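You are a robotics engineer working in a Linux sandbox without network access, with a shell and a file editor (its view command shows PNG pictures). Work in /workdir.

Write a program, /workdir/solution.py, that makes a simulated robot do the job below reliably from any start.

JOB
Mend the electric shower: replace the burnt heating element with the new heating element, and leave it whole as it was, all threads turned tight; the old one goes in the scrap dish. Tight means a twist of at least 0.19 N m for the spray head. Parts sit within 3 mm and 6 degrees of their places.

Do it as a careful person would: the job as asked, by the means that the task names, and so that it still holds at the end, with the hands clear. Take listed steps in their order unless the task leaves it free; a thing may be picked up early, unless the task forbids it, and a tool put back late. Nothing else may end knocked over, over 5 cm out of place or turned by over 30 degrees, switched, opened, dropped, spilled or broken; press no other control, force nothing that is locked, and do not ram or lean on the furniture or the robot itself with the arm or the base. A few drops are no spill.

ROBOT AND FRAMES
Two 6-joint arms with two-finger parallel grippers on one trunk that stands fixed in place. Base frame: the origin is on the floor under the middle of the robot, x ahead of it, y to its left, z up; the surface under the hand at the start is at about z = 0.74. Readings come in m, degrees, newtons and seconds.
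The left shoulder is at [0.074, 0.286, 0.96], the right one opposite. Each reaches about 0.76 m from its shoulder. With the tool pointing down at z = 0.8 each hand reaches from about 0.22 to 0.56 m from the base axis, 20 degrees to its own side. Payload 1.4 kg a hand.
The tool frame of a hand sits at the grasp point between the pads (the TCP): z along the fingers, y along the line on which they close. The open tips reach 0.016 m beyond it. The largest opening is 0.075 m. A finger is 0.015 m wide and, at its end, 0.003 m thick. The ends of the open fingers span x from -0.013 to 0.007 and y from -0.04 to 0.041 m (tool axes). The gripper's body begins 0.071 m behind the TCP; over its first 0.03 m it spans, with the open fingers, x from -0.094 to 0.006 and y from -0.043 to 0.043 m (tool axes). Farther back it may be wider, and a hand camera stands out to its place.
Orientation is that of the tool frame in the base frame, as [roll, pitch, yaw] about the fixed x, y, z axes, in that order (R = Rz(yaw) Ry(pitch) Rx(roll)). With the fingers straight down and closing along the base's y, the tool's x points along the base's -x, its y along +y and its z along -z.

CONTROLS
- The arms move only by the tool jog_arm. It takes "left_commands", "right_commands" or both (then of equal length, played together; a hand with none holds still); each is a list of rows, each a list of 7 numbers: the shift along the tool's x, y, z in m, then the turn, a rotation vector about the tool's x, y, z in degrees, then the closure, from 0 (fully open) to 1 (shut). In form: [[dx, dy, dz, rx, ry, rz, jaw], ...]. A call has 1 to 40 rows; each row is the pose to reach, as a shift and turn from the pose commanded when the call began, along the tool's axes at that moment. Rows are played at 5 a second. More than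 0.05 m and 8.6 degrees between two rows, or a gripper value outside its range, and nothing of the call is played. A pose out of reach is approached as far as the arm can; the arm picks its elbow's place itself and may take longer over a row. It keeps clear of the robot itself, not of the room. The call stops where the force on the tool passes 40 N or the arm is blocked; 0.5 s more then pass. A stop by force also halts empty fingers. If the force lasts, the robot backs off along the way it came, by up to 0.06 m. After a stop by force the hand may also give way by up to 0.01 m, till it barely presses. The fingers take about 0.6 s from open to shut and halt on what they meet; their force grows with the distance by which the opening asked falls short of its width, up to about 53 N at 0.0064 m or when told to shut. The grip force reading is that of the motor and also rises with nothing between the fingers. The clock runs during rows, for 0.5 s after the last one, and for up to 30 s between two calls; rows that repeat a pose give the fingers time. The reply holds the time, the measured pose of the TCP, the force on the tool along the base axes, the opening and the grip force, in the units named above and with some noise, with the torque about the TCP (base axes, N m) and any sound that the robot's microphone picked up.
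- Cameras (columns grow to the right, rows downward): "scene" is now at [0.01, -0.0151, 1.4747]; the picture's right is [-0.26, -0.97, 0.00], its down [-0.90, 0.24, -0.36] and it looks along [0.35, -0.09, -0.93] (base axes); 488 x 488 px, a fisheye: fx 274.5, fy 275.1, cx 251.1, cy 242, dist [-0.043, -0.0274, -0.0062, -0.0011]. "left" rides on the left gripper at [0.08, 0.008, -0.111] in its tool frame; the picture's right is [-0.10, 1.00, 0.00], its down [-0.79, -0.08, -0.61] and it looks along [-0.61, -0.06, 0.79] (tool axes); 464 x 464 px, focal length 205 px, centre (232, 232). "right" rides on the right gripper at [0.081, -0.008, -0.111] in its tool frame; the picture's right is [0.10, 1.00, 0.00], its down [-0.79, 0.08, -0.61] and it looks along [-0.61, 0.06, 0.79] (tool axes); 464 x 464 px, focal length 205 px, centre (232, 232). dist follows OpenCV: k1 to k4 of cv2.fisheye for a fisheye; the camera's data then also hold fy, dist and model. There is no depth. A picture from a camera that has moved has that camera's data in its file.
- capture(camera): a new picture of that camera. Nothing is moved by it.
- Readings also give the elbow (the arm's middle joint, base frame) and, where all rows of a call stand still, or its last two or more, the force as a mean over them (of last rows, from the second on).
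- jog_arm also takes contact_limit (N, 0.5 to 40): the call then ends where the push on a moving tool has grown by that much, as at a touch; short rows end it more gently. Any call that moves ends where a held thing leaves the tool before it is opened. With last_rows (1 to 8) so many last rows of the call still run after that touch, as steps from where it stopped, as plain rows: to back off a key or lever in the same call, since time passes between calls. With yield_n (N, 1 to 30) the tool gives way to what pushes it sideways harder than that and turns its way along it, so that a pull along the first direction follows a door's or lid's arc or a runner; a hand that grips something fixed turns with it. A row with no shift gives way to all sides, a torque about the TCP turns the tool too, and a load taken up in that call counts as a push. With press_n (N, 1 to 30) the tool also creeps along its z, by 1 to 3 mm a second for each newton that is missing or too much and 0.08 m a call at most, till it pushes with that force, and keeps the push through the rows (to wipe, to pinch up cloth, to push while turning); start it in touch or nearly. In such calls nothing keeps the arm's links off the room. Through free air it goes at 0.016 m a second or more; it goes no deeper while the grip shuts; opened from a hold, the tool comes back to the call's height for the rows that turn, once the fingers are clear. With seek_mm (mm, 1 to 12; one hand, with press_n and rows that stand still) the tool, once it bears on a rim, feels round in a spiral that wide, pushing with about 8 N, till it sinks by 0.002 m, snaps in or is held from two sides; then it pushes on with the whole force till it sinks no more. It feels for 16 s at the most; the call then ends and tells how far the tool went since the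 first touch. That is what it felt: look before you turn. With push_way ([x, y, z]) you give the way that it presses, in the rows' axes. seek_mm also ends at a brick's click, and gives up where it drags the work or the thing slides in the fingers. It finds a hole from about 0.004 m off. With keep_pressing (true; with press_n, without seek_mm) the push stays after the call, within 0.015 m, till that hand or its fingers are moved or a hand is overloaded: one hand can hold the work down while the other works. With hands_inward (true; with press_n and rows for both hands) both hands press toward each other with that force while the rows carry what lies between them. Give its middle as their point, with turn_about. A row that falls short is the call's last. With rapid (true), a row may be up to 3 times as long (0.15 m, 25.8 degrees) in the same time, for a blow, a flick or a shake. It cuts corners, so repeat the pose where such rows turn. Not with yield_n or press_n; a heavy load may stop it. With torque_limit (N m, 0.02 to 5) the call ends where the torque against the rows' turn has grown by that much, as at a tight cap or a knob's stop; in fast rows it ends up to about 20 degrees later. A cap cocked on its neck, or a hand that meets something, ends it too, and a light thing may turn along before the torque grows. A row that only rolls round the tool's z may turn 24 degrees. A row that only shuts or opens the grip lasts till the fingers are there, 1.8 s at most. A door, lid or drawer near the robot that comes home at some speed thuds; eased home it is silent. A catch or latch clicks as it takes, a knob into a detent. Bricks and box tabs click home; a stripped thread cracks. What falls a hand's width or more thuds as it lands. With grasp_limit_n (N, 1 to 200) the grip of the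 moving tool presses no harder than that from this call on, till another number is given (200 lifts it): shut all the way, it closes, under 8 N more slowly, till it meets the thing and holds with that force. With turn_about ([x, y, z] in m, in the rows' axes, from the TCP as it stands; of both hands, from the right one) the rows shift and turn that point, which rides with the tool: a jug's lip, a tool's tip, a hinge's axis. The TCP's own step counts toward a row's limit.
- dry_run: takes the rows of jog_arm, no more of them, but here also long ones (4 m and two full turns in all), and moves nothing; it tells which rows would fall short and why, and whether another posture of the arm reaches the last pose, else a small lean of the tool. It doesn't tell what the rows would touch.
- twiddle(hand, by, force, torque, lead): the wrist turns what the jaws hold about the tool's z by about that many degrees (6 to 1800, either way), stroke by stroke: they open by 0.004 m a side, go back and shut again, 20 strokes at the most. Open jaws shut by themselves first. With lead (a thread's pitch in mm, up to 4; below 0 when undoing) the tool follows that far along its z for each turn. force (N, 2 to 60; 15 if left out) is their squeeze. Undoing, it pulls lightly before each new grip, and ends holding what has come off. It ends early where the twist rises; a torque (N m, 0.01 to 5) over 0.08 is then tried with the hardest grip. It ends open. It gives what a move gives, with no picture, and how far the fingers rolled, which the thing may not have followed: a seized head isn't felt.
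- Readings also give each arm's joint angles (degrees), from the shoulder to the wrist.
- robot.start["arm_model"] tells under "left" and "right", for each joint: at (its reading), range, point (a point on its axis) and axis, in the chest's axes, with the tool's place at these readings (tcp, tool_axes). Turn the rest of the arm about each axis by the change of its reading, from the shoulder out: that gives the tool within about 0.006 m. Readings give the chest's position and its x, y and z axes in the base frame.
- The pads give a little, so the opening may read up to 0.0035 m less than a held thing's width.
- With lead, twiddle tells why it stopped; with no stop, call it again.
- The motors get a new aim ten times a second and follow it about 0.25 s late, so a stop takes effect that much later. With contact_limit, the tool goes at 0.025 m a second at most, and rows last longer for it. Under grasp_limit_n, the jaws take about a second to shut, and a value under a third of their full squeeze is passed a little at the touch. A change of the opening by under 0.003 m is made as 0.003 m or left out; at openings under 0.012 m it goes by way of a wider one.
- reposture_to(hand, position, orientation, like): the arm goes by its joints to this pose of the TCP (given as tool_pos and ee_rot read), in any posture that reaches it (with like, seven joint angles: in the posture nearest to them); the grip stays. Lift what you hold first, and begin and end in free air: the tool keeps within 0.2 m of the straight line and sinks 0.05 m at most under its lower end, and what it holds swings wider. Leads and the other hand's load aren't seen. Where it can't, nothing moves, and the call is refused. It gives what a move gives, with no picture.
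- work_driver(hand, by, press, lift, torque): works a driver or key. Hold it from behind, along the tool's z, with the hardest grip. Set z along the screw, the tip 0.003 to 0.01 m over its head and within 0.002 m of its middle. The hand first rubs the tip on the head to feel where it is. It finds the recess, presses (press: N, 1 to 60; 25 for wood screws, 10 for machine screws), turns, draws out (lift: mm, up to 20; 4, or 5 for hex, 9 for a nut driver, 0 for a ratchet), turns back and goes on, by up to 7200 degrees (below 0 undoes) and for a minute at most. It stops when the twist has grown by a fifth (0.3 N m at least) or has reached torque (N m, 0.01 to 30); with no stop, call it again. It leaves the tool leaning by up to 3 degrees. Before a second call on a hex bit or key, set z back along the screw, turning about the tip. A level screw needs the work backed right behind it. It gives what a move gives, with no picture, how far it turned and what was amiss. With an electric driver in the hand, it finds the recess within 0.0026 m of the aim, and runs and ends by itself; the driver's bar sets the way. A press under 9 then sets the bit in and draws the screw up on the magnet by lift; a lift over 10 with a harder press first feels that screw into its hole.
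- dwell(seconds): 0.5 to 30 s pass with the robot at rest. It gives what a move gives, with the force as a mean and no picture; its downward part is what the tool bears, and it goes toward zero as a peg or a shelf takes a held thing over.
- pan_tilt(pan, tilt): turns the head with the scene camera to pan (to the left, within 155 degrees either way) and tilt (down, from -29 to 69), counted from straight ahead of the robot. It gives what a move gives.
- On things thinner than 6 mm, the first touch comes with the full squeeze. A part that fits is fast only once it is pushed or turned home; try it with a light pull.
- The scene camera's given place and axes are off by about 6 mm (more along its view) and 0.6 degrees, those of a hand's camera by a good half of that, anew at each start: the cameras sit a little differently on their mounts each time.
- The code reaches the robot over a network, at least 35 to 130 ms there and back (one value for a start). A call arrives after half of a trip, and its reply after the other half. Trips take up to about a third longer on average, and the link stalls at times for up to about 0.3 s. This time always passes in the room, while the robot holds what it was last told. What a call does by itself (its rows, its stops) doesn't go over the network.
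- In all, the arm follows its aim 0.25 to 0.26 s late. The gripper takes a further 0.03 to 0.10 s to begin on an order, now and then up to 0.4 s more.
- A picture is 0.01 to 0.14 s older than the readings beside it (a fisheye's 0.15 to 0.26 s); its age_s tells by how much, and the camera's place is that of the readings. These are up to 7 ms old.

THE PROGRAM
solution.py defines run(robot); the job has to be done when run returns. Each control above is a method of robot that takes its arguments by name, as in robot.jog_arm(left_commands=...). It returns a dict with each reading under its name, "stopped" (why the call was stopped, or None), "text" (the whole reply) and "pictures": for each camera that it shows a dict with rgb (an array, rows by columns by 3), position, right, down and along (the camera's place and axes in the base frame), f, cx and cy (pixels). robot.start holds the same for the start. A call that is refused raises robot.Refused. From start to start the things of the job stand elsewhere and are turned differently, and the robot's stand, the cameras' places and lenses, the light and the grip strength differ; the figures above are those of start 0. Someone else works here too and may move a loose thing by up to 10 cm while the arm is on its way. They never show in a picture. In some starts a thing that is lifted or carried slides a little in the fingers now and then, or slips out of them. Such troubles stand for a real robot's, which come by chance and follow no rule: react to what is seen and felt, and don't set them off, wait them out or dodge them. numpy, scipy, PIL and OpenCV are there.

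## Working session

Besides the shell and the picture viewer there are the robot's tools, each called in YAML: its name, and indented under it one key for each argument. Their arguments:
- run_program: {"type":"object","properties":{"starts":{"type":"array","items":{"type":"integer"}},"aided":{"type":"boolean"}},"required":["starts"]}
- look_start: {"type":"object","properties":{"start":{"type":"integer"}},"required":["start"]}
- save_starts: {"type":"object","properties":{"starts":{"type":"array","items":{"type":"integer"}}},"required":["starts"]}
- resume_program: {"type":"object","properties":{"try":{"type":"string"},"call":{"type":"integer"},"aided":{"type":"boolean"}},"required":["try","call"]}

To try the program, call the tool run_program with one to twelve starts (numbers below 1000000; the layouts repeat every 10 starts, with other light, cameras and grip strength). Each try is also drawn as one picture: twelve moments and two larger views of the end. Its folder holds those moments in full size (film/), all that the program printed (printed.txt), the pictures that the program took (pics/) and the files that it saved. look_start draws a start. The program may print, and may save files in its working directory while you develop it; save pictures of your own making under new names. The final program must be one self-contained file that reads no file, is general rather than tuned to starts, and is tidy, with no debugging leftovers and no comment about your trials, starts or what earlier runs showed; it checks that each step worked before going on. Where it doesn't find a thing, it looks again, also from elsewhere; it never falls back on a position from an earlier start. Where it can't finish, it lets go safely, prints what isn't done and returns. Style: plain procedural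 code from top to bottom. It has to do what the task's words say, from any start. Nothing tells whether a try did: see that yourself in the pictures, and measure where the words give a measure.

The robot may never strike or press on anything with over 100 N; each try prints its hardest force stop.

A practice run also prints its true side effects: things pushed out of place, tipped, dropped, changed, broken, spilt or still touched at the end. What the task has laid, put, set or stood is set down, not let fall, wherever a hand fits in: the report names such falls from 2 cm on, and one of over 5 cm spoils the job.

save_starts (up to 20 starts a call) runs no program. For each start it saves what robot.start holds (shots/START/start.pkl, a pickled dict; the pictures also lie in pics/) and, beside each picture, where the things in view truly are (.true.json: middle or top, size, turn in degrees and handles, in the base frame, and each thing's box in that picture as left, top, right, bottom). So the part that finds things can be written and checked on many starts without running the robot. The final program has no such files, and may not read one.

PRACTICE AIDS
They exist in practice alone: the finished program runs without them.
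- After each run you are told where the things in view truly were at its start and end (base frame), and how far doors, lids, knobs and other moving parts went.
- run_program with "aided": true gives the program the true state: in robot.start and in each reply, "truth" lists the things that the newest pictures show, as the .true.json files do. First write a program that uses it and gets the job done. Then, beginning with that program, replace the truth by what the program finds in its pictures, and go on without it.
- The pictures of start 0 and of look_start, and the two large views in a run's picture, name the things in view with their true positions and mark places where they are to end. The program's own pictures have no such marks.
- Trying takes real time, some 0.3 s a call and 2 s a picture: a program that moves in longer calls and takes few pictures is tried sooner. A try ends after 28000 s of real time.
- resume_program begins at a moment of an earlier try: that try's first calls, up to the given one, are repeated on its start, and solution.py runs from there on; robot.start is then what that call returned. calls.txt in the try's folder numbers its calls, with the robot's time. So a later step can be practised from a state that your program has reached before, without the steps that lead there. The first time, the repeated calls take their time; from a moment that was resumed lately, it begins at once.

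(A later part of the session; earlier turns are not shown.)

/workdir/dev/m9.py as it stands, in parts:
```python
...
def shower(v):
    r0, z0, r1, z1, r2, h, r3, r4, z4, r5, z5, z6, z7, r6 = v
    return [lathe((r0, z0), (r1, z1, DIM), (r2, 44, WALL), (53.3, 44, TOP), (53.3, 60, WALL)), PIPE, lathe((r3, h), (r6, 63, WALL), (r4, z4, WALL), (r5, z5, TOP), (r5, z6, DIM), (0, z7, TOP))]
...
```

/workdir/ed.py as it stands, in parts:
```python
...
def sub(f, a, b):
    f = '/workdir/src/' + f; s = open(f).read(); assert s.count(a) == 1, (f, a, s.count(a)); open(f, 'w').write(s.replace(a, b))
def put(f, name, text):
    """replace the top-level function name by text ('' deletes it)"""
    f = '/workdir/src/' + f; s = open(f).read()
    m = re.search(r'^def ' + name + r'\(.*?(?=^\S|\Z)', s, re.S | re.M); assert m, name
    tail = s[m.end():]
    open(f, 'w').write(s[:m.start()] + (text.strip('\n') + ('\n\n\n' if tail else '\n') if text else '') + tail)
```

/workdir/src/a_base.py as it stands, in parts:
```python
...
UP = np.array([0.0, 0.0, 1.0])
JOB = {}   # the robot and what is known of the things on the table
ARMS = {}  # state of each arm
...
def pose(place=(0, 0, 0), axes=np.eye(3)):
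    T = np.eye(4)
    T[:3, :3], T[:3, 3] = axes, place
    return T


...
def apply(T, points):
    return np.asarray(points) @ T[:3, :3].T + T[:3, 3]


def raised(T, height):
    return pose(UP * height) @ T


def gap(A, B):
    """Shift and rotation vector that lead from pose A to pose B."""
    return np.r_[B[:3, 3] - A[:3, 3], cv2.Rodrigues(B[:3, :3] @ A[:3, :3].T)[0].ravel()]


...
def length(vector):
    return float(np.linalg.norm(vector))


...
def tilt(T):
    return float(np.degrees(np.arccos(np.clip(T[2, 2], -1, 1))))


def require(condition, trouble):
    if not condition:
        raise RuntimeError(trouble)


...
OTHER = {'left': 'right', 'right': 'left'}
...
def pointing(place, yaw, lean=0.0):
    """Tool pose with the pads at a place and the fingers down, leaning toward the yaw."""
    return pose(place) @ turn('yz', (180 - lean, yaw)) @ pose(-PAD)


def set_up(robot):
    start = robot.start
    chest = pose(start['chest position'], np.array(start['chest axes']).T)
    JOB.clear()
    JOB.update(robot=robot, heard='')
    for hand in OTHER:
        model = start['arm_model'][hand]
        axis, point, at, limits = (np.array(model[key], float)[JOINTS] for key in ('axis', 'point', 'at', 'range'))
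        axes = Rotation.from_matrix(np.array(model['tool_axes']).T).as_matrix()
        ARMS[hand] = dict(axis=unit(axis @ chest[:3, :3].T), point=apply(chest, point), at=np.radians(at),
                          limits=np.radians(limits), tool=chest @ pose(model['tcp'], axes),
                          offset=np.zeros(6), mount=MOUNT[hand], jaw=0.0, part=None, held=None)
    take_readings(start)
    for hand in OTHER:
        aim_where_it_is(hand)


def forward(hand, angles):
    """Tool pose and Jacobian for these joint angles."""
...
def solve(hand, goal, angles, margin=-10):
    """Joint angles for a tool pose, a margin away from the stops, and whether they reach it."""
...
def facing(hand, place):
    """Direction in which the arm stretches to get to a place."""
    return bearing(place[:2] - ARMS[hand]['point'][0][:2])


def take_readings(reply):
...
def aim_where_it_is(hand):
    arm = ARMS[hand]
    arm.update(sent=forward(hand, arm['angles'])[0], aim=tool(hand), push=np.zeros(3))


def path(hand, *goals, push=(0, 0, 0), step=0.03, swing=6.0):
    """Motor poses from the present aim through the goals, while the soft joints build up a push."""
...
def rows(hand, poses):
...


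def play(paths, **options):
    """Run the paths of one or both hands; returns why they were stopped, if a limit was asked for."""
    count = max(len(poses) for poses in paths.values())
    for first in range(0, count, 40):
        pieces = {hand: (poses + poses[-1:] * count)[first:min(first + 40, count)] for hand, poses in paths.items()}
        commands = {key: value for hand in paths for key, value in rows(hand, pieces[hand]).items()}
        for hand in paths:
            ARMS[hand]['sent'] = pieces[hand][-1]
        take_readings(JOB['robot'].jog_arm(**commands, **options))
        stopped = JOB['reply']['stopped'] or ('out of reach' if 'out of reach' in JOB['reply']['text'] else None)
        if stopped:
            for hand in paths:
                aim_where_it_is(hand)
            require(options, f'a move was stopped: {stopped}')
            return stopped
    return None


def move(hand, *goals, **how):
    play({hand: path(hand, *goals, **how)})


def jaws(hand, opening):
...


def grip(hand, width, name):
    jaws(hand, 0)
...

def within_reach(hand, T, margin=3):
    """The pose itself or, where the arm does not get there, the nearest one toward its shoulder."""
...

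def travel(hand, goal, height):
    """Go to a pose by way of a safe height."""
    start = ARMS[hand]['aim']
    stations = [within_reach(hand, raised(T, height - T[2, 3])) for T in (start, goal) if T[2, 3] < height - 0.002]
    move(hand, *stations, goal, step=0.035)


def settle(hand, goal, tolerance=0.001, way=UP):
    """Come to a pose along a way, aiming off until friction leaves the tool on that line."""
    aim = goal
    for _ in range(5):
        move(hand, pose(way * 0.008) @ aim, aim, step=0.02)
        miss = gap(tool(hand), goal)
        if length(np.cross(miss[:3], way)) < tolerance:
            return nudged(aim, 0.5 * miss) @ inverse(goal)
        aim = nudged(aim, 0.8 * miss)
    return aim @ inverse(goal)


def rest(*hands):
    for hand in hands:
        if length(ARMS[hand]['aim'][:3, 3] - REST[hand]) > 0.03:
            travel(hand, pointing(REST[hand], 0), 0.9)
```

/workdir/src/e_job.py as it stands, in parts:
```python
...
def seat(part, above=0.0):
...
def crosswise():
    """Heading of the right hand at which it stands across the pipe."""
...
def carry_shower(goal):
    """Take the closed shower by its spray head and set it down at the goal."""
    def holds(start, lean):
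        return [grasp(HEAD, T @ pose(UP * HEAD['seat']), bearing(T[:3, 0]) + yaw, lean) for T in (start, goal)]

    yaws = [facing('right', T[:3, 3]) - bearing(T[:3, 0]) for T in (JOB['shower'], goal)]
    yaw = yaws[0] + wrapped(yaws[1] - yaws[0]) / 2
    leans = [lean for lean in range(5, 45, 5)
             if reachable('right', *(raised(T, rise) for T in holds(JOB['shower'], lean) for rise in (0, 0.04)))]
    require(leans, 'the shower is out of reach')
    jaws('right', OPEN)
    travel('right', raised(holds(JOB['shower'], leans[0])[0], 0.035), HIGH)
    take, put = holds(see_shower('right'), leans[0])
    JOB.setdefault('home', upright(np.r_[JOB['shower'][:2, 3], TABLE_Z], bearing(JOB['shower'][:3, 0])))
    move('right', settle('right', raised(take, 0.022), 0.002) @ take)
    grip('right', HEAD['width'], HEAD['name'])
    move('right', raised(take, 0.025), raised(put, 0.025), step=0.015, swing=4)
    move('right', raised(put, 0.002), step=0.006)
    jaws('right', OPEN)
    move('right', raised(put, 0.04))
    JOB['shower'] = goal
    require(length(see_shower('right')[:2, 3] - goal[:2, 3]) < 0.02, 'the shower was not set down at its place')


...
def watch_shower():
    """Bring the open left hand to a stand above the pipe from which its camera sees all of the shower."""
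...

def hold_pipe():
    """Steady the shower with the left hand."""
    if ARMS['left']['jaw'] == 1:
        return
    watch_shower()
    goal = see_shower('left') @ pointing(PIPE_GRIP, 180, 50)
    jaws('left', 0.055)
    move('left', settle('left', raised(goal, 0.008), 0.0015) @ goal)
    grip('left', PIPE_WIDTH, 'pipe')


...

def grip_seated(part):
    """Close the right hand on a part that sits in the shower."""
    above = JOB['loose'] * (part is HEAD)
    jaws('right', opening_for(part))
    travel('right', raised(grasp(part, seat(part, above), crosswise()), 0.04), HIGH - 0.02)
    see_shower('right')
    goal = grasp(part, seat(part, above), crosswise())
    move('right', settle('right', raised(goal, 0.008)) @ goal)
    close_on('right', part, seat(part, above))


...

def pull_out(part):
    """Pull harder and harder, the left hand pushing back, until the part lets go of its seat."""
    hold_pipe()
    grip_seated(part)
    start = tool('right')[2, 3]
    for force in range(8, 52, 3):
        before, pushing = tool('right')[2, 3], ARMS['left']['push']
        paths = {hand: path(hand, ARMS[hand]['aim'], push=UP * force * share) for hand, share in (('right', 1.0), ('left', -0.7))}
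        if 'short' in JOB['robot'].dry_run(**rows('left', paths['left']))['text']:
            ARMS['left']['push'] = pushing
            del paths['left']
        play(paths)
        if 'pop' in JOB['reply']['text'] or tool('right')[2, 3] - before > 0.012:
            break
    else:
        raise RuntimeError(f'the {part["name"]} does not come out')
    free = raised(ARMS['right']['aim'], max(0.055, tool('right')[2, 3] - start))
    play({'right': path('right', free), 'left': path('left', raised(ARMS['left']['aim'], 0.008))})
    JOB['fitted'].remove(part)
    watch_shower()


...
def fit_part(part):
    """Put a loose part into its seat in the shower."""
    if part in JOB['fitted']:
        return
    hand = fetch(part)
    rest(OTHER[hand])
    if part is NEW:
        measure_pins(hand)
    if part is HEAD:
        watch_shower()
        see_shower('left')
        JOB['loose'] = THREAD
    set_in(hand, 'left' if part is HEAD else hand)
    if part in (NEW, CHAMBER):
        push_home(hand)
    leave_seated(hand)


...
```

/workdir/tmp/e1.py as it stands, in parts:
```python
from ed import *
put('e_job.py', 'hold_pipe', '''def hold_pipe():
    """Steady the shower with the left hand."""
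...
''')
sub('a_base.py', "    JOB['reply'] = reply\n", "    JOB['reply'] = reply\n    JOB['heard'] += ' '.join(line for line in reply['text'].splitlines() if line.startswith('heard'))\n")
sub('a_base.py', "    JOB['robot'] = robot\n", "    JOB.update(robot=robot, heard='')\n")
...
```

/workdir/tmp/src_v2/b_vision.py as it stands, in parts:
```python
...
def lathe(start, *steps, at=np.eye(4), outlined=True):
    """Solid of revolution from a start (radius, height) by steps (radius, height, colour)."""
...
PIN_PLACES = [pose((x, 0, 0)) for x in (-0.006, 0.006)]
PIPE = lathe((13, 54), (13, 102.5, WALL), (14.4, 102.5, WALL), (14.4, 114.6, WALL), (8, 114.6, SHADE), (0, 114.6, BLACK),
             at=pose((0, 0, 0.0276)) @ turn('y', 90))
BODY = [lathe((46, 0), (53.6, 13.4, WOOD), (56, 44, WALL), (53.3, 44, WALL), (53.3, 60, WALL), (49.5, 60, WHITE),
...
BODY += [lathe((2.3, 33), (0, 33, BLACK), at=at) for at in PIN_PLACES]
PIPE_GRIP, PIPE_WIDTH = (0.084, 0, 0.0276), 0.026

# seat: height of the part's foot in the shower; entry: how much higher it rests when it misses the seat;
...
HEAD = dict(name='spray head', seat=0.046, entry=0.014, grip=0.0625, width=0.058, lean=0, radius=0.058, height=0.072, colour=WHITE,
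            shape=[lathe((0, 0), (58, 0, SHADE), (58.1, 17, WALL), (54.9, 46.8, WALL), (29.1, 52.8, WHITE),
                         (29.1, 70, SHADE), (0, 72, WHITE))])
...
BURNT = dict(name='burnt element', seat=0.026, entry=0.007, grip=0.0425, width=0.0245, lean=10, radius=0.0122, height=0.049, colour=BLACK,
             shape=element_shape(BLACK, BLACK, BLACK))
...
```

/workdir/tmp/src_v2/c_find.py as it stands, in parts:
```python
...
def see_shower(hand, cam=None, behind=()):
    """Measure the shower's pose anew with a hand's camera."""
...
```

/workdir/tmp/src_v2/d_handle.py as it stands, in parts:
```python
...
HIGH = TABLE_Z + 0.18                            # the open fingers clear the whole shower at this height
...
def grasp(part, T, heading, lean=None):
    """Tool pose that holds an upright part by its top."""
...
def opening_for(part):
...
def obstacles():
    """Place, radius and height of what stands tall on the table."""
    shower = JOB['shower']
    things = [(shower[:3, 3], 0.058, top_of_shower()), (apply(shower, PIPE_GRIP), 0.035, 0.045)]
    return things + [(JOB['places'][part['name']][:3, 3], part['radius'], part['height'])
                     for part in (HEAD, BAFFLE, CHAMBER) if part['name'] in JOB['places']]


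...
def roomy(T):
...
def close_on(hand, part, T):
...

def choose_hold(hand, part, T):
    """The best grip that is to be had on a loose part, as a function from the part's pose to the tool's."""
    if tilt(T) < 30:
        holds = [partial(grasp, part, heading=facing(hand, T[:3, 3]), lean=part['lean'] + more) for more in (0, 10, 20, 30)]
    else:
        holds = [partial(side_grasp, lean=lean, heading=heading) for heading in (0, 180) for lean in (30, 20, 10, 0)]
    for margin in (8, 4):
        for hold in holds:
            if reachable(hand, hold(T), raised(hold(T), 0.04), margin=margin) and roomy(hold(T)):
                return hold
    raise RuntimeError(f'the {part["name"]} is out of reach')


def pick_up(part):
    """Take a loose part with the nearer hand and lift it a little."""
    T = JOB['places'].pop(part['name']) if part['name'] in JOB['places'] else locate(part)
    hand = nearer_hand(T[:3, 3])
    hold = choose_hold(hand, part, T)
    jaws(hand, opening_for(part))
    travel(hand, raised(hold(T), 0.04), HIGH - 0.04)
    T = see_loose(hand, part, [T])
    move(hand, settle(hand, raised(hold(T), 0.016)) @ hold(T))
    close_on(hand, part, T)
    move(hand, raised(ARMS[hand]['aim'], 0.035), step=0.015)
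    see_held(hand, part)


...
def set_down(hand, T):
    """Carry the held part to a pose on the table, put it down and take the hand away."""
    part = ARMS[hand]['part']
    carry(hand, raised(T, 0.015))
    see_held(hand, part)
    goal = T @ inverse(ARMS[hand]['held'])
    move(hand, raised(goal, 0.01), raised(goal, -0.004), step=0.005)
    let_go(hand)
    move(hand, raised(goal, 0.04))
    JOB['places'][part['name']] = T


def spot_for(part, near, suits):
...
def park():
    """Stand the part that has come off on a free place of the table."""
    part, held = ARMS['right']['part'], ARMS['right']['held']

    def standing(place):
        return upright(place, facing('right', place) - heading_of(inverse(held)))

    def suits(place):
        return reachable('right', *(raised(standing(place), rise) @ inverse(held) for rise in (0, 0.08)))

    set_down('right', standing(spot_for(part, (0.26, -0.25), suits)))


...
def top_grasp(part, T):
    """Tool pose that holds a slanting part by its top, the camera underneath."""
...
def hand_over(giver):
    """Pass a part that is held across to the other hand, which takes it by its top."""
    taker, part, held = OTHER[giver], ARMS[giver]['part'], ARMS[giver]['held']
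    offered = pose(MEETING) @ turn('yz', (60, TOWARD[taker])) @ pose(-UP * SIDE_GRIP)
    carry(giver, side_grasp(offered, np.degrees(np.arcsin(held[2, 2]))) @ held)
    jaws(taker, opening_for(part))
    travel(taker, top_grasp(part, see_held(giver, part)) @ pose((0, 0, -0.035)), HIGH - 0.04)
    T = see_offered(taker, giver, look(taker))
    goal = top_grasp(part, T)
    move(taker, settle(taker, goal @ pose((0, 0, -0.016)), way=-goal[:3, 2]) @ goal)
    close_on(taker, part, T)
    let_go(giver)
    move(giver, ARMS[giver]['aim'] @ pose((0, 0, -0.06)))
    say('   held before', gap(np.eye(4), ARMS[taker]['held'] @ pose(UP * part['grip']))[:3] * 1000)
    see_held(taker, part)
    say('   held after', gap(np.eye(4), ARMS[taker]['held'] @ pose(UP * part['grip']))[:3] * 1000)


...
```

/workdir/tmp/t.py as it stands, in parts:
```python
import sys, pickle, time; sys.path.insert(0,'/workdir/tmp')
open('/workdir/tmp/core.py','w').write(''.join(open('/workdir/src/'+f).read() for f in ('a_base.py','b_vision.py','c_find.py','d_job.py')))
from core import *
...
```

```bash
cd /workdir && for s in 6 8; do echo start $s; grep -B4 -E "^   set_in " runs/032_start$s/log.txt | grep -E "^   set_in|set_in . n[345] " | sed -E 's/fit_part\///; s/ T\[.*//; s/ sight.*//' | awk '/^   set_in/{print prev " || " $0} {prev=$0}' | cut -c1-200 | head -22; done
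```

```text
start 6
  #270 t384 set_in l n4 p[368.9 -55.5 834.7] lag[ 3.5 -2.8  7.6][-0.8 -0.8 -0. ] F[-1.5, 1.1, 2.3] ||    set_in new element 0 [-1.1  0.5 -1.6] yaw-0.0 tilt[-0.2 -0.1]
  #305 t425 set_in r n4 p[369.8 -71.1 817.5] lag[ 4.6  0.2 13.6][ 0.6 -0.8 -0.5] F[-3.4, -1.3, 4.6] ||    set_in heating chamber 0 [-1.8  0.5  4.4] yaw-0.1 tilt[-0.  -0.1]
  #308 t430 set_in r n4 p[370.5 -68.3 817.9] lag[ 4.8  1.3 14.1][ 0.5 -1.2 -0.2] F[0.2, 0.2, 3.7] ||    set_in heating chamber 1 [-0.7 -1.8  4.3] yaw-0.1 tilt[-0.3 -0.1]
  #311 t434 set_in r n4 p[368.9 -69.4 812.3] lag[ 4.  -0.3  8.4][ 0.4 -0.8 -0.3] F[-1.8, -0.5, 5.7] ||    set_in heating chamber 2 [ 0.5  0.3 -0.5] yaw0.3 tilt[ 0.2 -0.2]
start 8
  #237 t340 set_in l n4 p[372.1 -20.8 826.3] lag[ 2.8 -2.   5.4][-0.5 -0.8  0. ] F[-0.1, -0.1, 1.7] ||    set_in new element 0 [0.1 0.3 1.3] yaw0.1 tilt[1.1 0. ]
  #240 t345 set_in l n4 p[373.3 -22.4 831.6] lag[ 2.6 -1.7 10.8][-0.7 -0.8  0.1] F[-1.7, 1.6, 1.5] ||    set_in new element 1 [-1.4  0.3  8. ] yaw0.1 tilt[ 1.1 -0.1]
  #243 t349 set_in l n4 p[372.1 -21.5 831.8] lag[ 1.9 -2.1 10.9][-0.6 -0.7  0. ] F[-0.5, -0.2, 4.6] ||    set_in new element 2 [0.2 0.6 7.8] yaw0.0 tilt[0.8 0.1]
  #246 t353 set_in l n4 p[372.2 -21.4 831.7] lag[ 1.7 -2.4 10.8][-0.7 -0.7  0.1] F[-2.7, 1.3, 1.9] ||    set_in new element 3 [0.2 0.6 7.8] yaw0.1 tilt[0.6 0.1]
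  #249 t357 set_in l n4 p[374.3 -21.1 831.6] lag[ 3.  -2.3 10.8][-0.7 -0.7  0.1] F[1.0, 0.0, 5.4] ||    set_in new element 4 [-0.4  0.3  8.4] yaw-0.1 tilt[ 0.8 -0.4]
  #252 t362 set_in l n4 p[373.3 -19.3 826.8] lag[ 2.6 -1.9  5.9][-0.6 -0.6  0.1] F[2.1, -2.8, 2.0] ||    set_in new element 5 [0.7 0.3 2.2] yaw-0.1 tilt[ 1.2 -0.1]
  #291 t406 set_in r n4 p[369.8 -21.5 819.3] lag[ 3.1 10.5  6.6][ 1.1 -0.9  0.6] F[0.5, 0.0, 3.7] ||    set_in heating chamber 0 [ 0.2  0.8 -0.1] yaw-0.1 tilt[-0.6 -0.4]
  #320 t441 set_in r n4 p[365.8 -20.2 853. ] lag[ 3.4 10.3 13.9][ 1.1 -1.4  0.8] F[-1.4, -0.4, 3.9] ||    set_in baffle plate 0 [0.1 1.8 5.2] yaw-0.0 tilt[-0.2 -0.4]
  #323 t446 set_in r n4 p[367.4 -19.8 850.2] lag[ 3.5 10.1 11.2][ 1.1 -1.2  0.7] F[-3.7, -2.0, 3.3] ||    set_in baffle plate 1 [0.5 0.2 2.1] yaw0.0 tilt[-0.4 -0.3]
  #346 t474 set_in r n4 p[368.8 -21.3 867.7] lag[1.2 9.  8.4][ 0.6 -0.5  0.6] F[2.3, 1.6, 5.8] ||    set_in spray head 0 [ 1.8  0.3 10.3] yaw0.1 tilt[-0.3 -0.2]
  #349 t479 set_in r n4 p[370.5 -25.6 868.4] lag[1.3 8.2 9. ][ 0.5 -0.4  0.4] F[1.7, 1.8, 6.1] ||    set_in spray head 1 [-1.2  0.2 10.5] yaw-0.1 tilt[-0.4  0.2]
  #352 t482 set_in r n4 p[371.  -26.5 868.6] lag[1.2 8.6 9.2][ 0.7 -0.5  0.5] F[0.7, 0.8, 5.2] ||    set_in spray head 2 [-1.7 -0.1 10.7] yaw-0.0 tilt[-0.9  0.4]
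  #355 t486 set_in r n4 p[370.2 -27.1 868.6] lag[0.1 9.  9.2][ 0.6 -0.4  0.5] F[-1.0, -0.6, 3.0] ||    set_in spray head 3 [-1.   0.2 11.4] yaw-0.0 tilt[-0.8  1. ]
  #358 t490 set_in r n4 p[371.6 -27.8 868.8] lag[0.5 9.4 9.4][ 0.8 -0.7  0.5] F[-0.4, -1.2, 4.3] ||    set_in spray head 4 [-2.7  0.  10.8] yaw-0.0 tilt[-0.9  0.4]
  #361 t494 set_in r n4 p[371.8 -27.3 868.6] lag[1.1 9.3 9.2][ 0.8 -0.7  0.6] F[0.5, 0.3, 4.6] ||    set_in spray head 5 [-2.4  0.1 11. ] yaw0.1 tilt[-0.8  0.2]
  #364 t498 set_in r n4 p[372.  -28.9 869. ] lag[1.4 9.  9.6][ 0.7 -0.6  0.6] F[0.6, 0.9, 4.9] ||    set_in spray head 6 [-3.5  0.2 11.2] yaw0.1 tilt[-1.   0.4]
  #367 t502 set_in r n4 p[371.5 -29.  873.3] lag[ 0.1  7.6 13.9][ 0.6 -0.4  0.6] F[0.7, 0.8, 7.1] ||    set_in spray head 7 [-5.2  1.1 15.3] yaw0.1 tilt[-1.4 -0. ]
  #370 t506 set_in r n4 p[370.3 -24.1 874.4] lag[ 1.4  7.7 15.1][ 0.5 -1.   0.8] F[2.5, 2.6, 8.3] ||    set_in spray head 8 [-1.5 -0.6 16.4] yaw0.3 tilt[-0.8  0.3]
  #373 t510 set_in r n4 p[370.9 -24.3 874.2] lag[ 2.3  6.4 14.9][ 0.5 -1.1  0.7] F[1.9, 2.4, 7.8] ||    set_in spray head 9 [-1.7 -1.1 16.2] yaw0.2 tilt[-0.7  0.4]
  #376 t514 set_in r n4 p[369.5 -20.4 874.4] lag[ 2.6  6.2 15.1][ 0.4 -1.   0.6] F[0.9, 1.7, 9.7] ||    set_in spray head 10 [ 2.6 -1.1 16.3] yaw0.1 tilt[-0.7  0.3]
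  #379 t518 set_in r n4 p[367.4 -22.1 874.2] lag[ 2.5  6.4 14.9][ 0.4 -0.9  0.6] F[3.1, 3.0, 9.5] ||    set_in spray head 11 [ 1.3  1.5 16.1] yaw0.1 tilt[-0.5  0.2]
```

```bash
cd /workdir && for s in 0 8; do grep -E "^== (1|11|12|13|end) " runs/032_start$s/log.txt | cut -c1-520; done; ls runs/032_start8 | grep -v "^v[0-9]" | head -30; cat runs/032_start8/printed.txt | tail -5
```

```text
== 1 call 9 t=8.8 electric  [0.537, -0.132, 0.77] y-80.0 t0 [0.74, 0.8] | new heati [0.512, -0.335, 0.771] y-67.0 t0 [0.747, 0.796] | spray hea [0.54, -0.15, 0.822] y-80.0 t0 [0.786, 0.858] | card hold [0.512, -0.335, 0.747] y-67.0 t0 [0.74, 0.754] | scrap dis [0.483, 0.173, 0.752] y-76.0 t0 [0.74, 0.765]
== 11 call 254 t=366.9 electric  [0.364, -0.027, 0.77] y-64.0 t0 [0.74, 0.8] | baffle pl [0.309, -0.407, 0.752] y-112.0 t0 [0.74, 0.765] | new heati [0.372, -0.043, 0.791] y-63.0 t0 [0.766, 0.815] | heating c [0.372, -0.043, 0.793] y-64.0 t0 [0.765, 0.821] | spray hea [0.28, -0.255, 0.776] y-12.0 t0 [0.74, 0.812] | burnt hea [0.491, 0.182, 0.757] y-42.0 t90 [0.743, 0.77] | scrap dis [0.483, 0.173, 0.752] y-76.0 t0 [0.74, 0.765] | card hold [0.508, -0.335, 0.747] y-67.0 t0 [0.74, 0.754]
== 12 call 274 t=393.5 electric  [0.364, -0.027, 0.77] y-64.0 t0 [0.74, 0.8] | baffle pl [0.371, -0.043, 0.828] y-64.0 t0 [0.815, 0.84] | new heati [0.371, -0.043, 0.791] y-63.0 t0 [0.766, 0.815] | heating c [0.371, -0.043, 0.793] y-64.0 t0 [0.765, 0.821] | spray hea [0.28, -0.255, 0.776] y-12.0 t0 [0.74, 0.812] | burnt hea [0.491, 0.182, 0.757] y-42.0 t90 [0.743, 0.77] | scrap dis [0.483, 0.173, 0.752] y-76.0 t0 [0.74, 0.765] | card hold [0.508, -0.335, 0.747] y-67.0 t0 [0.74, 0.754]
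== 13 call 301 t=426.9 electric  [0.364, -0.027, 0.77] y-64.0 t0 [0.74, 0.8] | baffle pl [0.371, -0.043, 0.828] y-63.0 t0 [0.815, 0.84] | new heati [0.371, -0.043, 0.791] y-63.0 t0 [0.766, 0.815] | heating c [0.371, -0.043, 0.793] y-64.0 t0 [0.765, 0.821] | spray hea [0.371, -0.043, 0.83] y15.0 t0 [0.794, 0.866] | burnt hea [0.491, 0.182, 0.757] y-42.0 t90 [0.743, 0.77] | scrap dis [0.483, 0.173, 0.752] y-76.0 t0 [0.74, 0.765] | card hold [0.508, -0.335, 0.747] y-67.0 t0 [0.74, 0.754]
== end call 375 t=559.5 electric  [0.529, -0.133, 0.77] y-80.0 t0 [0.74, 0.8] | spray hea [0.532, -0.15, 0.822] y-1.0 t0 [0.786, 0.858] | burnt hea [0.491, 0.182, 0.757] y-42.0 t90 [0.743, 0.77] | card hold [0.508, -0.335, 0.747] y-67.0 t0 [0.74, 0.754] | scrap dis [0.483, 0.173, 0.752] y-76.0 t0 [0.74, 0.765]
== 1 call 9 t=8.7 electric  [0.503, -0.029, 0.77] y-105.0 t0 [0.74, 0.8] | new heati [0.361, -0.157, 0.752] y-30.0 t90 [0.74, 0.765] | spray hea [0.498, -0.047, 0.822] y-105.0 t0 [0.786, 0.858] | scrap dis [0.479, 0.195, 0.752] y-90.0 t0 [0.74, 0.765] | card hold [0.501, -0.256, 0.747] y-87.0 t0 [0.74, 0.754]
== 11 call 299 t=415.1 electric  [0.369, -0.015, 0.77] y-67.0 t0 [0.74, 0.8] | baffle pl [0.324, -0.396, 0.752] y-111.0 t0 [0.74, 0.765] | new heati [0.375, -0.031, 0.791] y-66.0 t0 [0.766, 0.815] | heating c [0.375, -0.031, 0.793] y-51.0 t0 [0.765, 0.821] | spray hea [0.289, -0.243, 0.776] y-2.0 t0 [0.74, 0.812] | burnt hea [0.473, 0.192, 0.757] y-41.0 t90 [0.743, 0.77] | scrap dis [0.479, 0.195, 0.752] y-90.0 t0 [0.74, 0.765] | card hold [0.501, -0.256, 0.747] y-87.0 t0 [0.74, 0.754]
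== 12 call 326 t=448.8 electric  [0.368, -0.015, 0.77] y-67.0 t0 [0.74, 0.8] | baffle pl [0.375, -0.031, 0.828] y-66.0 t0 [0.815, 0.84] | new heati [0.375, -0.031, 0.791] y-66.0 t0 [0.766, 0.815] | heating c [0.375, -0.031, 0.793] y-51.0 t0 [0.765, 0.821] | spray hea [0.289, -0.243, 0.776] y-2.0 t0 [0.74, 0.812] | burnt hea [0.473, 0.192, 0.757] y-41.0 t90 [0.743, 0.77] | scrap dis [0.479, 0.195, 0.752] y-90.0 t0 [0.74, 0.765] | card hold [0.501, -0.256, 0.747] y-87.0 t0 [0.74, 0.754]
== end call 395 t=541.1 electric  [0.37, -0.02, 0.77] y-67.0 t0 [0.74, 0.8] | baffle pl [0.375, -0.037, 0.828] y-61.0 t0 [0.815, 0.84] | new heati [0.376, -0.037, 0.791] y-66.0 t0 [0.766, 0.815] | heating c [0.376, -0.037, 0.793] y-51.0 t0 [0.765, 0.821] | spray hea [0.375, -0.032, 0.844] y6.0 t1 [0.806, 0.882] | burnt hea [0.473, 0.192, 0.757] y-41.0 t90 [0.743, 0.77] | scrap dis [0.479, 0.195, 0.752] y-90.0 t0 [0.74, 0.765] | card hold [0.501, -0.256, 0.747] y-87.0 t0 [0.74, 0.754]
calls.txt
film
film.png
log.txt
pics
printed.txt
solution.py
state_0.pkl
state_1.pkl
state_10.pkl
state_10r2.pkl
state_11.pkl
state_12.pkl
state_12r2.pkl
state_12r3.pkl
state_2.pkl
state_3.pkl
state_4.pkl
state_5.pkl
state_6.pkl
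state_7.pkl
state_8.pkl
state_9.pkl
state_9r2.pkl
state_end.pkl
Trouble with the step "fit the new element": a place is out of reach of the right hand
Trouble with the step "fit the heating chamber": a move was stopped: out of reach
Trouble with the step "put on the spray head": the spray head does not go into its seat
Trouble with the step "put on the spray head": the left hand does not see the shower where it was
Trouble with the step "put on the spray head": the left hand does not see the shower where it was
```

```bash
cd /workdir && grep -h "  dry" runs/03*/log.txt | sed -E 's/[0-9.]+/N/g' | sort | uniq -c | sort -rn | head -5 | cut -c1-260; grep -h "out of reach" runs/032_start6/log.txt | grep "#" | sed -E 's/lag.*w0/w0/' | cut -c1-420; grep -E "^== (9|10|11)" runs/032_start6/log.txt | cut -c1-330
```

```text
    211   dry every row is in reach
      1   dry left hand would fall short: row N (row N: the arm would meet the robot's body; short by N m and N degrees; no clear posture reaches the last pose from here; it does with the tool turned by [-N
  #280 t396 fetch/pick_up/travel r n11 p[ 243.2 -180.7  904.7] w0.0746 right hand out of reach, approached as far as the arm can: row 8 (row 8: the arm would meet the other arm; short by 0.031 m and 5.0 degrees)
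  #330 t456 pick_up/locate/travel r n7 p[ 227.4 -248.1  913. ] w0.075 right hand out of reach, approached as far as the arm can: row 6 (row 6: the arm would meet the robot's body; short by 0.007 m and 0.0 degrees)
  #337 t463 pick_up/locate/travel r n10 p[ 185.9 -418.1  917.2] w0.075 right hand out of reach, approached as far as the arm can: row 9 (row 9: the arm would meet the robot's body; short by 0.013 m and 0.0 degrees)
== 9 call 193 t=280.6 electric  [0.369, -0.042, 0.77] y-73.0 t0 [0.74, 0.8] | baffle pl [0.288, -0.408, 0.752] y-113.0 t0 [0.74, 0.765] | new heati [0.549, -0.175, 0.752] y57.0 t90 [0.74, 0.765] | heating c [0.248, -0.112, 0.768] y-47.0 t0 [0.74, 0.796] | spray hea [0.264, -0.255, 0.776] y-4.0 t0 [0.74, 0.812] | burnt hea [0.474
== 9r2 call 214 t=306.2 electric  [0.369, -0.042, 0.77] y-73.0 t0 [0.74, 0.8] | baffle pl [0.288, -0.408, 0.752] y-113.0 t0 [0.74, 0.765] | new heati [0.504, -0.126, 0.752] y-143.0 t90 [0.738, 0.767] | heating c [0.248, -0.112, 0.768] y-47.0 t0 [0.74, 0.796] | spray hea [0.264, -0.255, 0.776] y-4.0 t0 [0.74, 0.812] | burnt hea [
== 9r3 call 242 t=346.9 electric  [0.369, -0.042, 0.77] y-73.0 t0 [0.74, 0.8] | baffle pl [0.288, -0.408, 0.752] y-113.0 t0 [0.74, 0.765] | new heati [0.447, -0.006, 0.871] y-70.0 t61 [0.846, 0.896] | heating c [0.248, -0.112, 0.768] y-47.0 t0 [0.74, 0.796] | spray hea [0.264, -0.255, 0.776] y-4.0 t0 [0.74, 0.812] | burnt hea [0
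== 10 call 277 t=392.0 electric  [0.368, -0.04, 0.77] y-73.0 t0 [0.74, 0.8] | baffle pl [0.288, -0.408, 0.752] y-113.0 t0 [0.74, 0.765] | new heati [0.373, -0.057, 0.791] y-71.0 t0 [0.766, 0.815] | heating c [0.248, -0.112, 0.768] y-47.0 t0 [0.74, 0.796] | spray hea [0.264, -0.255, 0.776] y-4.0 t0 [0.74, 0.812] | burnt hea [0.47
== 10r2 call 284 t=398.9 electric  [0.368, -0.04, 0.77] y-73.0 t0 [0.74, 0.8] | baffle pl [0.288, -0.408, 0.752] y-113.0 t0 [0.74, 0.765] | new heati [0.373, -0.057, 0.791] y-71.0 t0 [0.766, 0.815] | heating c [0.248, -0.112, 0.768] y-47.0 t0 [0.74, 0.796] | spray hea [0.264, -0.255, 0.776] y-4.0 t0 [0.74, 0.812] | burnt hea [0.
== 11 call 318 t=441.5 electric  [0.368, -0.041, 0.77] y-73.0 t0 [0.74, 0.8] | baffle pl [0.288, -0.408, 0.752] y-113.0 t0 [0.74, 0.765] | new heati [0.373, -0.058, 0.791] y-71.0 t0 [0.766, 0.815] | heating c [0.373, -0.058, 0.793] y-53.0 t0 [0.765, 0.821] | spray hea [0.264, -0.255, 0.776] y-4.0 t0 [0.74, 0.812] | burnt hea [0.
== 11r2 call 327 t=451.9 electric  [0.368, -0.041, 0.77] y-73.0 t0 [0.74, 0.8] | baffle pl [0.2, -0.44, 0.752] y-112.0 t0 [0.74, 0.765] | new heati [0.373, -0.058, 0.791] y-71.0 t0 [0.766, 0.815] | heating c [0.373, -0.058, 0.793] y-53.0 t0 [0.765, 0.821] | spray hea [0.264, -0.255, 0.776] y-4.0 t0 [0.74, 0.812] | burnt hea [0.4
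== 11r3 call 334 t=458.7 electric  [0.368, -0.041, 0.77] y-73.0 t0 [0.74, 0.8] | baffle pl [0.2, -0.44, 0.752] y-112.0 t0 [0.74, 0.765] | new heati [0.373, -0.058, 0.791] y-71.0 t0 [0.766, 0.815] | heating c [0.373, -0.058, 0.793] y-53.0 t0 [0.765, 0.821] | spray hea [0.264, -0.255, 0.776] y-4.0 t0 [0.74, 0.812] | burnt hea [0.4
```

```bash
cd /workdir && cp -r src tmp/src_v3 && python3 - <<'EOF'
from ed import *
# ---- base
put('a_base.py', 'reachable', '''
def posture(hand, goal, margin):
    start = np.radians([facing(hand, goal[:3, 3]), 10, 100, 50, 90, 0]) + ARMS[hand]['offset']
    return solve(hand, goal, start, margin)


def reachable(hand, *goals, margin=6):
    return all(posture(hand, goal, margin)[1] for goal in goals)


def feasible(hand, *goals, margin=6):
    """Whether the arm reaches these poses and also keeps clear of the robot itself there."""
    if not reachable(hand, *goals, margin=margin):
        return False
    poses = [forward(hand, posture(hand, goal, margin)[0] - ARMS[hand]['offset'])[0] for goal in goals]
    return 'short' not in JOB['robot'].dry_run(**rows(hand, poses))['text']
''')
put('a_base.py', 'travel', '''
def travel(hand, goal, height):
    """Go to a pose by way of a safe height; a wide roll of the wrist goes through its middle position."""
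    start = ARMS[hand]['aim']
    first, last = (within_reach(hand, raised(T, max(0, height - T[2, 3]))) for T in (start, goal))
    stations = [first] if start[2, 3] < height - 0.002 else []
    if length(gap(start, goal)[3:]) > np.radians(120):
        middle = (first[:3, 3] + last[:3, 3]) / 2
        stations.append(within_reach(hand, pointing(middle, facing(hand, middle), 15)))
    move(hand, *stations, *[last] * int(goal[2, 3] < height - 0.002), goal, step=0.035)


def lift(hand, height):
    move(hand, within_reach(hand, raised(ARMS[hand]['aim'], height)), step=0.015)


def renew_aim(hand):
    """After a stop the commanded pose is known only roughly: command it anew as a whole."""
    sent = ARMS[hand]['sent']
    angles = Rotation.from_matrix(sent[:3, :3]).as_euler('xyz', degrees=True)
    take_readings(JOB['robot'].reposture_to(hand=hand, position=sent[:3, 3].tolist(), orientation=angles.tolist(),
                                            like=list(JOB['reply'][hand + '_joint angles'])))
''')
sub('a_base.py', "        if stopped:\n            for hand in paths:\n                aim_where_it_is(hand)\n", "        if stopped:\n            for hand in paths:\n                aim_where_it_is(hand)\n                ARMS[hand]['stopped'] = True\n")
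sub('a_base.py', "jaw=0.0, part=None, held=None)", "jaw=0.0, part=None, held=None, stopped=False)")

# ---- handling
put('d_handle.py', 'choose_hold', '''
def choose_hold(hand, part, T):
    """The best grip that is to be had on a loose part, as a function from the part's pose to the tool's."""
    if tilt(T) < 40:
        holds = [partial(grasp, part, heading=facing(hand, T[:3, 3]) + swing, lean=part['lean'] + more)
                 for swing in (0, 40, -40, 75, -75) for more in (0, 10, 20, 30)]
    else:
        holds = [partial(side_grasp, lean=lean, heading=heading) for heading in (0, 180) for lean in (30, 20, 10, 0)]
    for margin in (8, 4):
        for hold in holds:
            if roomy(hold(T)) and feasible(hand, raised(hold(T), 0.04), hold(T), margin=margin):
                return hold
    raise RuntimeError(f'the {part["name"]} is out of reach')
''')
sub('d_handle.py', "    hold = choose_hold(hand, part, T)\n", "    rest(OTHER[hand])\n    hold = choose_hold(hand, part, T)\n")
sub('d_handle.py', "    move(hand, raised(ARMS[hand]['aim'], 0.035), step=0.015)\n", "    lift(hand, 0.035)\n")
sub('d_handle.py', "    move(hand, raised(goal, 0.04))\n    JOB['places'][part['name']] = T\n", "    JOB['places'][part['name']] = T\n    lift(hand, 0.045)\n")
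sub('d_handle.py', "    goal = top_grasp(part, T)\n    move(taker, settle(taker, goal @ pose((0, 0, -0.016)), way=-goal[:3, 2]) @ goal)\n",
 "    goal = top_grasp(part, T)\n    move(taker, settle(taker, goal @ pose((0, 0, -0.016)), way=-goal[:3, 2]) @ goal @ pose((0, 0, 0.007)))\n")
sub('d_handle.py', "spot_for(part, (0.26, -0.25), suits)", "spot_for(part, (0.32, -0.27), suits)")

# ---- job
put('e_job.py', 'hold_pipe', '''
def hold_pipe(distance, depth):
    """Steady the shower with the left hand, which takes the pipe at a distance from the axis and so deep between the fingers."""
    watch_shower()
    goal = see_shower('left') @ pointing((distance, 0, PIPE_HEIGHT), 180, 50) @ pose((depth / 3, 0, depth))
    jaws('left', 0.055)
    move('left', settle('left', raised(goal, 0.008 + depth / 3), 0.0015) @ goal)
    grip('left', PIPE_WIDTH, 'pipe')
''')
sub('b_vision.py', "PIPE_GRIP, PIPE_WIDTH = (0.084, 0, 0.0276), 0.026\n", "")
sub('b_vision.py', "PIPE = lathe(", "PIPE_HEIGHT, PIPE_WIDTH = 0.0276, 0.026\nPIPE = lathe(")
sub('b_vision.py', "at=pose((0, 0, 0.0276)) @ turn", "at=pose(UP * PIPE_HEIGHT) @ turn")
sub('d_handle.py', "apply(shower, PIPE_GRIP)", "apply(shower, (0.085, 0, 0))")
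put('e_job.py', 'grip_seated', '''
def grip_seated(part, deeper=0.0):
    """Close the right hand on a part that sits in the shower."""
    above = JOB['loose'] * (part is HEAD)
    jaws('right', opening_for(part))
    travel('right', raised(grasp(part, seat(part, above), crosswise()), 0.04), HIGH - 0.02)
    see_shower('right')
    goal = grasp(part, seat(part, above), crosswise())
    move('right', settle('right', raised(goal, 0.008)) @ raised(goal, -deeper), step=0.01)
    close_on('right', part, seat(part, above))
''')
put('e_job.py', 'pull_out', '''
def pull_out(part):
    """Pull harder and harder, the left hand pushing back, until the part pops out of its seat."""
    hold_pipe(0.070, 0.012)
    grip_seated(part, 0.012 if part is BURNT else 0.008)
    outward, JOB['heard'] = 0.3 * JOB['shower'][:3, 0], ''
    try:
        for force in range(8, 60, 4):
            pushing = ARMS['left']['push']
            paths = {hand: path(hand, ARMS[hand]['aim'], push=force * way)
                     for hand, way in (('right', UP - outward), ('left', outward - 0.7 * UP))}
            if 'short' in JOB['robot'].dry_run(**rows('left', paths['left']))['text']:
                ARMS['left']['push'] = pushing
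                del paths['left']
            play(paths)
            require('pop' not in JOB['heard'], 'popped')
    except RuntimeError:
        require('pop' in JOB['heard'], f'the {part["name"]} has slipped out of the fingers')
    require('pop' in JOB['heard'], f'the {part["name"]} does not come out')
''')
EOF
grep -h -B3 -A3 "pop" runs/033_start3/log.txt runs/036_start1/log.txt runs/035_start7/log.txt | grep -v truth | cut -c1-200 | head -40
```

```text
  #172 t243 experiment/pull2 r n2 p[382.4 -45.7 813.6] lag[-27.9  10.8 -47.8][-0.1  6.7  1.7] F[-2.8, 4.9, -17.7] T[-0.38, -0.11, -0.05] w0.0239 
  dry every row is in reach
  #175 t244 experiment/pull2 l n2 p[349.8  31.8 743.2] lag[ 114.  -107.3   70.6][-23.5 -23.8  -2.7] F[1.2, -6.4, 19.1] T[-0.2, -0.06, 0.14] w0.0255 heard: pop
  #175 t244 experiment/pull2 r n2 p[415.9 -55.2 871.9] lag[1.2 4.7 0.7][ 1.6 -0.2 -0.4] F[-1.2, -0.7, -1.0] T[0.06, 0.02, 0.02] w0.0239 heard: pop
  #176 t247 experiment/pull2 l n12 p[348.9  27.5 751.2] lag[-2.3 -0.4 -4.8][0.  0.5 0.3] F[0.6, -0.8, 0.0] T[0.06, 0.03, 0.01] w0.0255 
  #176 t247 experiment/pull2 r n12 p[381.  -40.6 866.1] lag[1.9 0.1 1.1][-0.1 -0.4 -0.1] F[-1.2, -1.2, -1.3] T[-0.01, 0.01, -0.02] w0.0239 
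--
  #138 t210 experiment/pull2 r n2 p[399.8 -33.3 820.7] lag[-26.6  12.6 -50.1][0.5 7.  1.3] F[-1.4, 7.9, -16.3] T[-0.5, -0.1, -0.03] w0.049 
  dry every row is in reach
  #141 t211 experiment/pull2 l n2 p[375.9  33.5 748.4] lag[108.2 -97.7  76.5][-22.2 -22.8  -4.3] F[1.3, -5.7, 18.1] T[-0.47, -0.09, 0.04] w0.0254 heard: pop
  #141 t211 experiment/pull2 r n2 p[423.7 -42.6 879.8] lag[-7.1  7.  -1.4][1.8 2.6 0.9] F[-1.5, -1.1, -0.9] T[0.1, 0.11, -0.05] w0.049 heard: pop
  #142 t214 experiment/pull2 l n12 p[376.1  30.4 756.4] lag[-3.1  2.3 -4.9][0.4 0.9 0.1] F[0.1, 0.2, 0.8] T[0.06, -0.07, 0.01] w0.0254 
  #142 t214 experiment/pull2 r n12 p[396.6 -30.3 871.9] lag[ 2.6 -1.8  1. ][ 0.1 -0.5 -0.3] F[-1.4, -1.0, -0.9] T[0.03, -0.02, 0.0] w0.049 
--
  #205 t284 experiment/pull2 r n2 p[387.7 -34.4 814.6] lag[-33.8  10.8 -55.4][-0.6  8.1  1.8] F[-1.9, 9.3, -17.0] T[-0.7, -0.09, 0.06] w0.024 
  dry every row is in reach
  #208 t285 experiment/pull2 l n2 p[348.   47.2 741.5] lag[123.1 -96.   66.6][-20.5 -25.6  -0.3] F[1.8, -5.7, 18.4] T[0.02, -0.44, -0.02] w0.0256 heard: pop
  #208 t285 experiment/pull2 r n2 p[427.7 -45.3 885.2] lag[0.8 3.1 4.2][ 1.6 -0.7 -0.1] F[-1.1, -0.8, -1.6] T[0.06, -0.03, 0.02] w0.024 heard: pop
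  #209 t288 experiment/pull2 l n12 p[349.3  45.2 748.9] lag[  3.4  11.1 -10.3][2.2 0.5 3.1] F[0.6, 0.1, -0.6] T[-0.05, -0.11, 0.03] w0.0253 
  #209 t288 experiment/pull2 r n12 p[387.2 -30.  867.8] lag[3.4 1.  0.3][ 0.7 -0.9  0.1] F[-1.4, -0.9, -0.5] T[0.02, -0.02, 0.0] w0.024 
```

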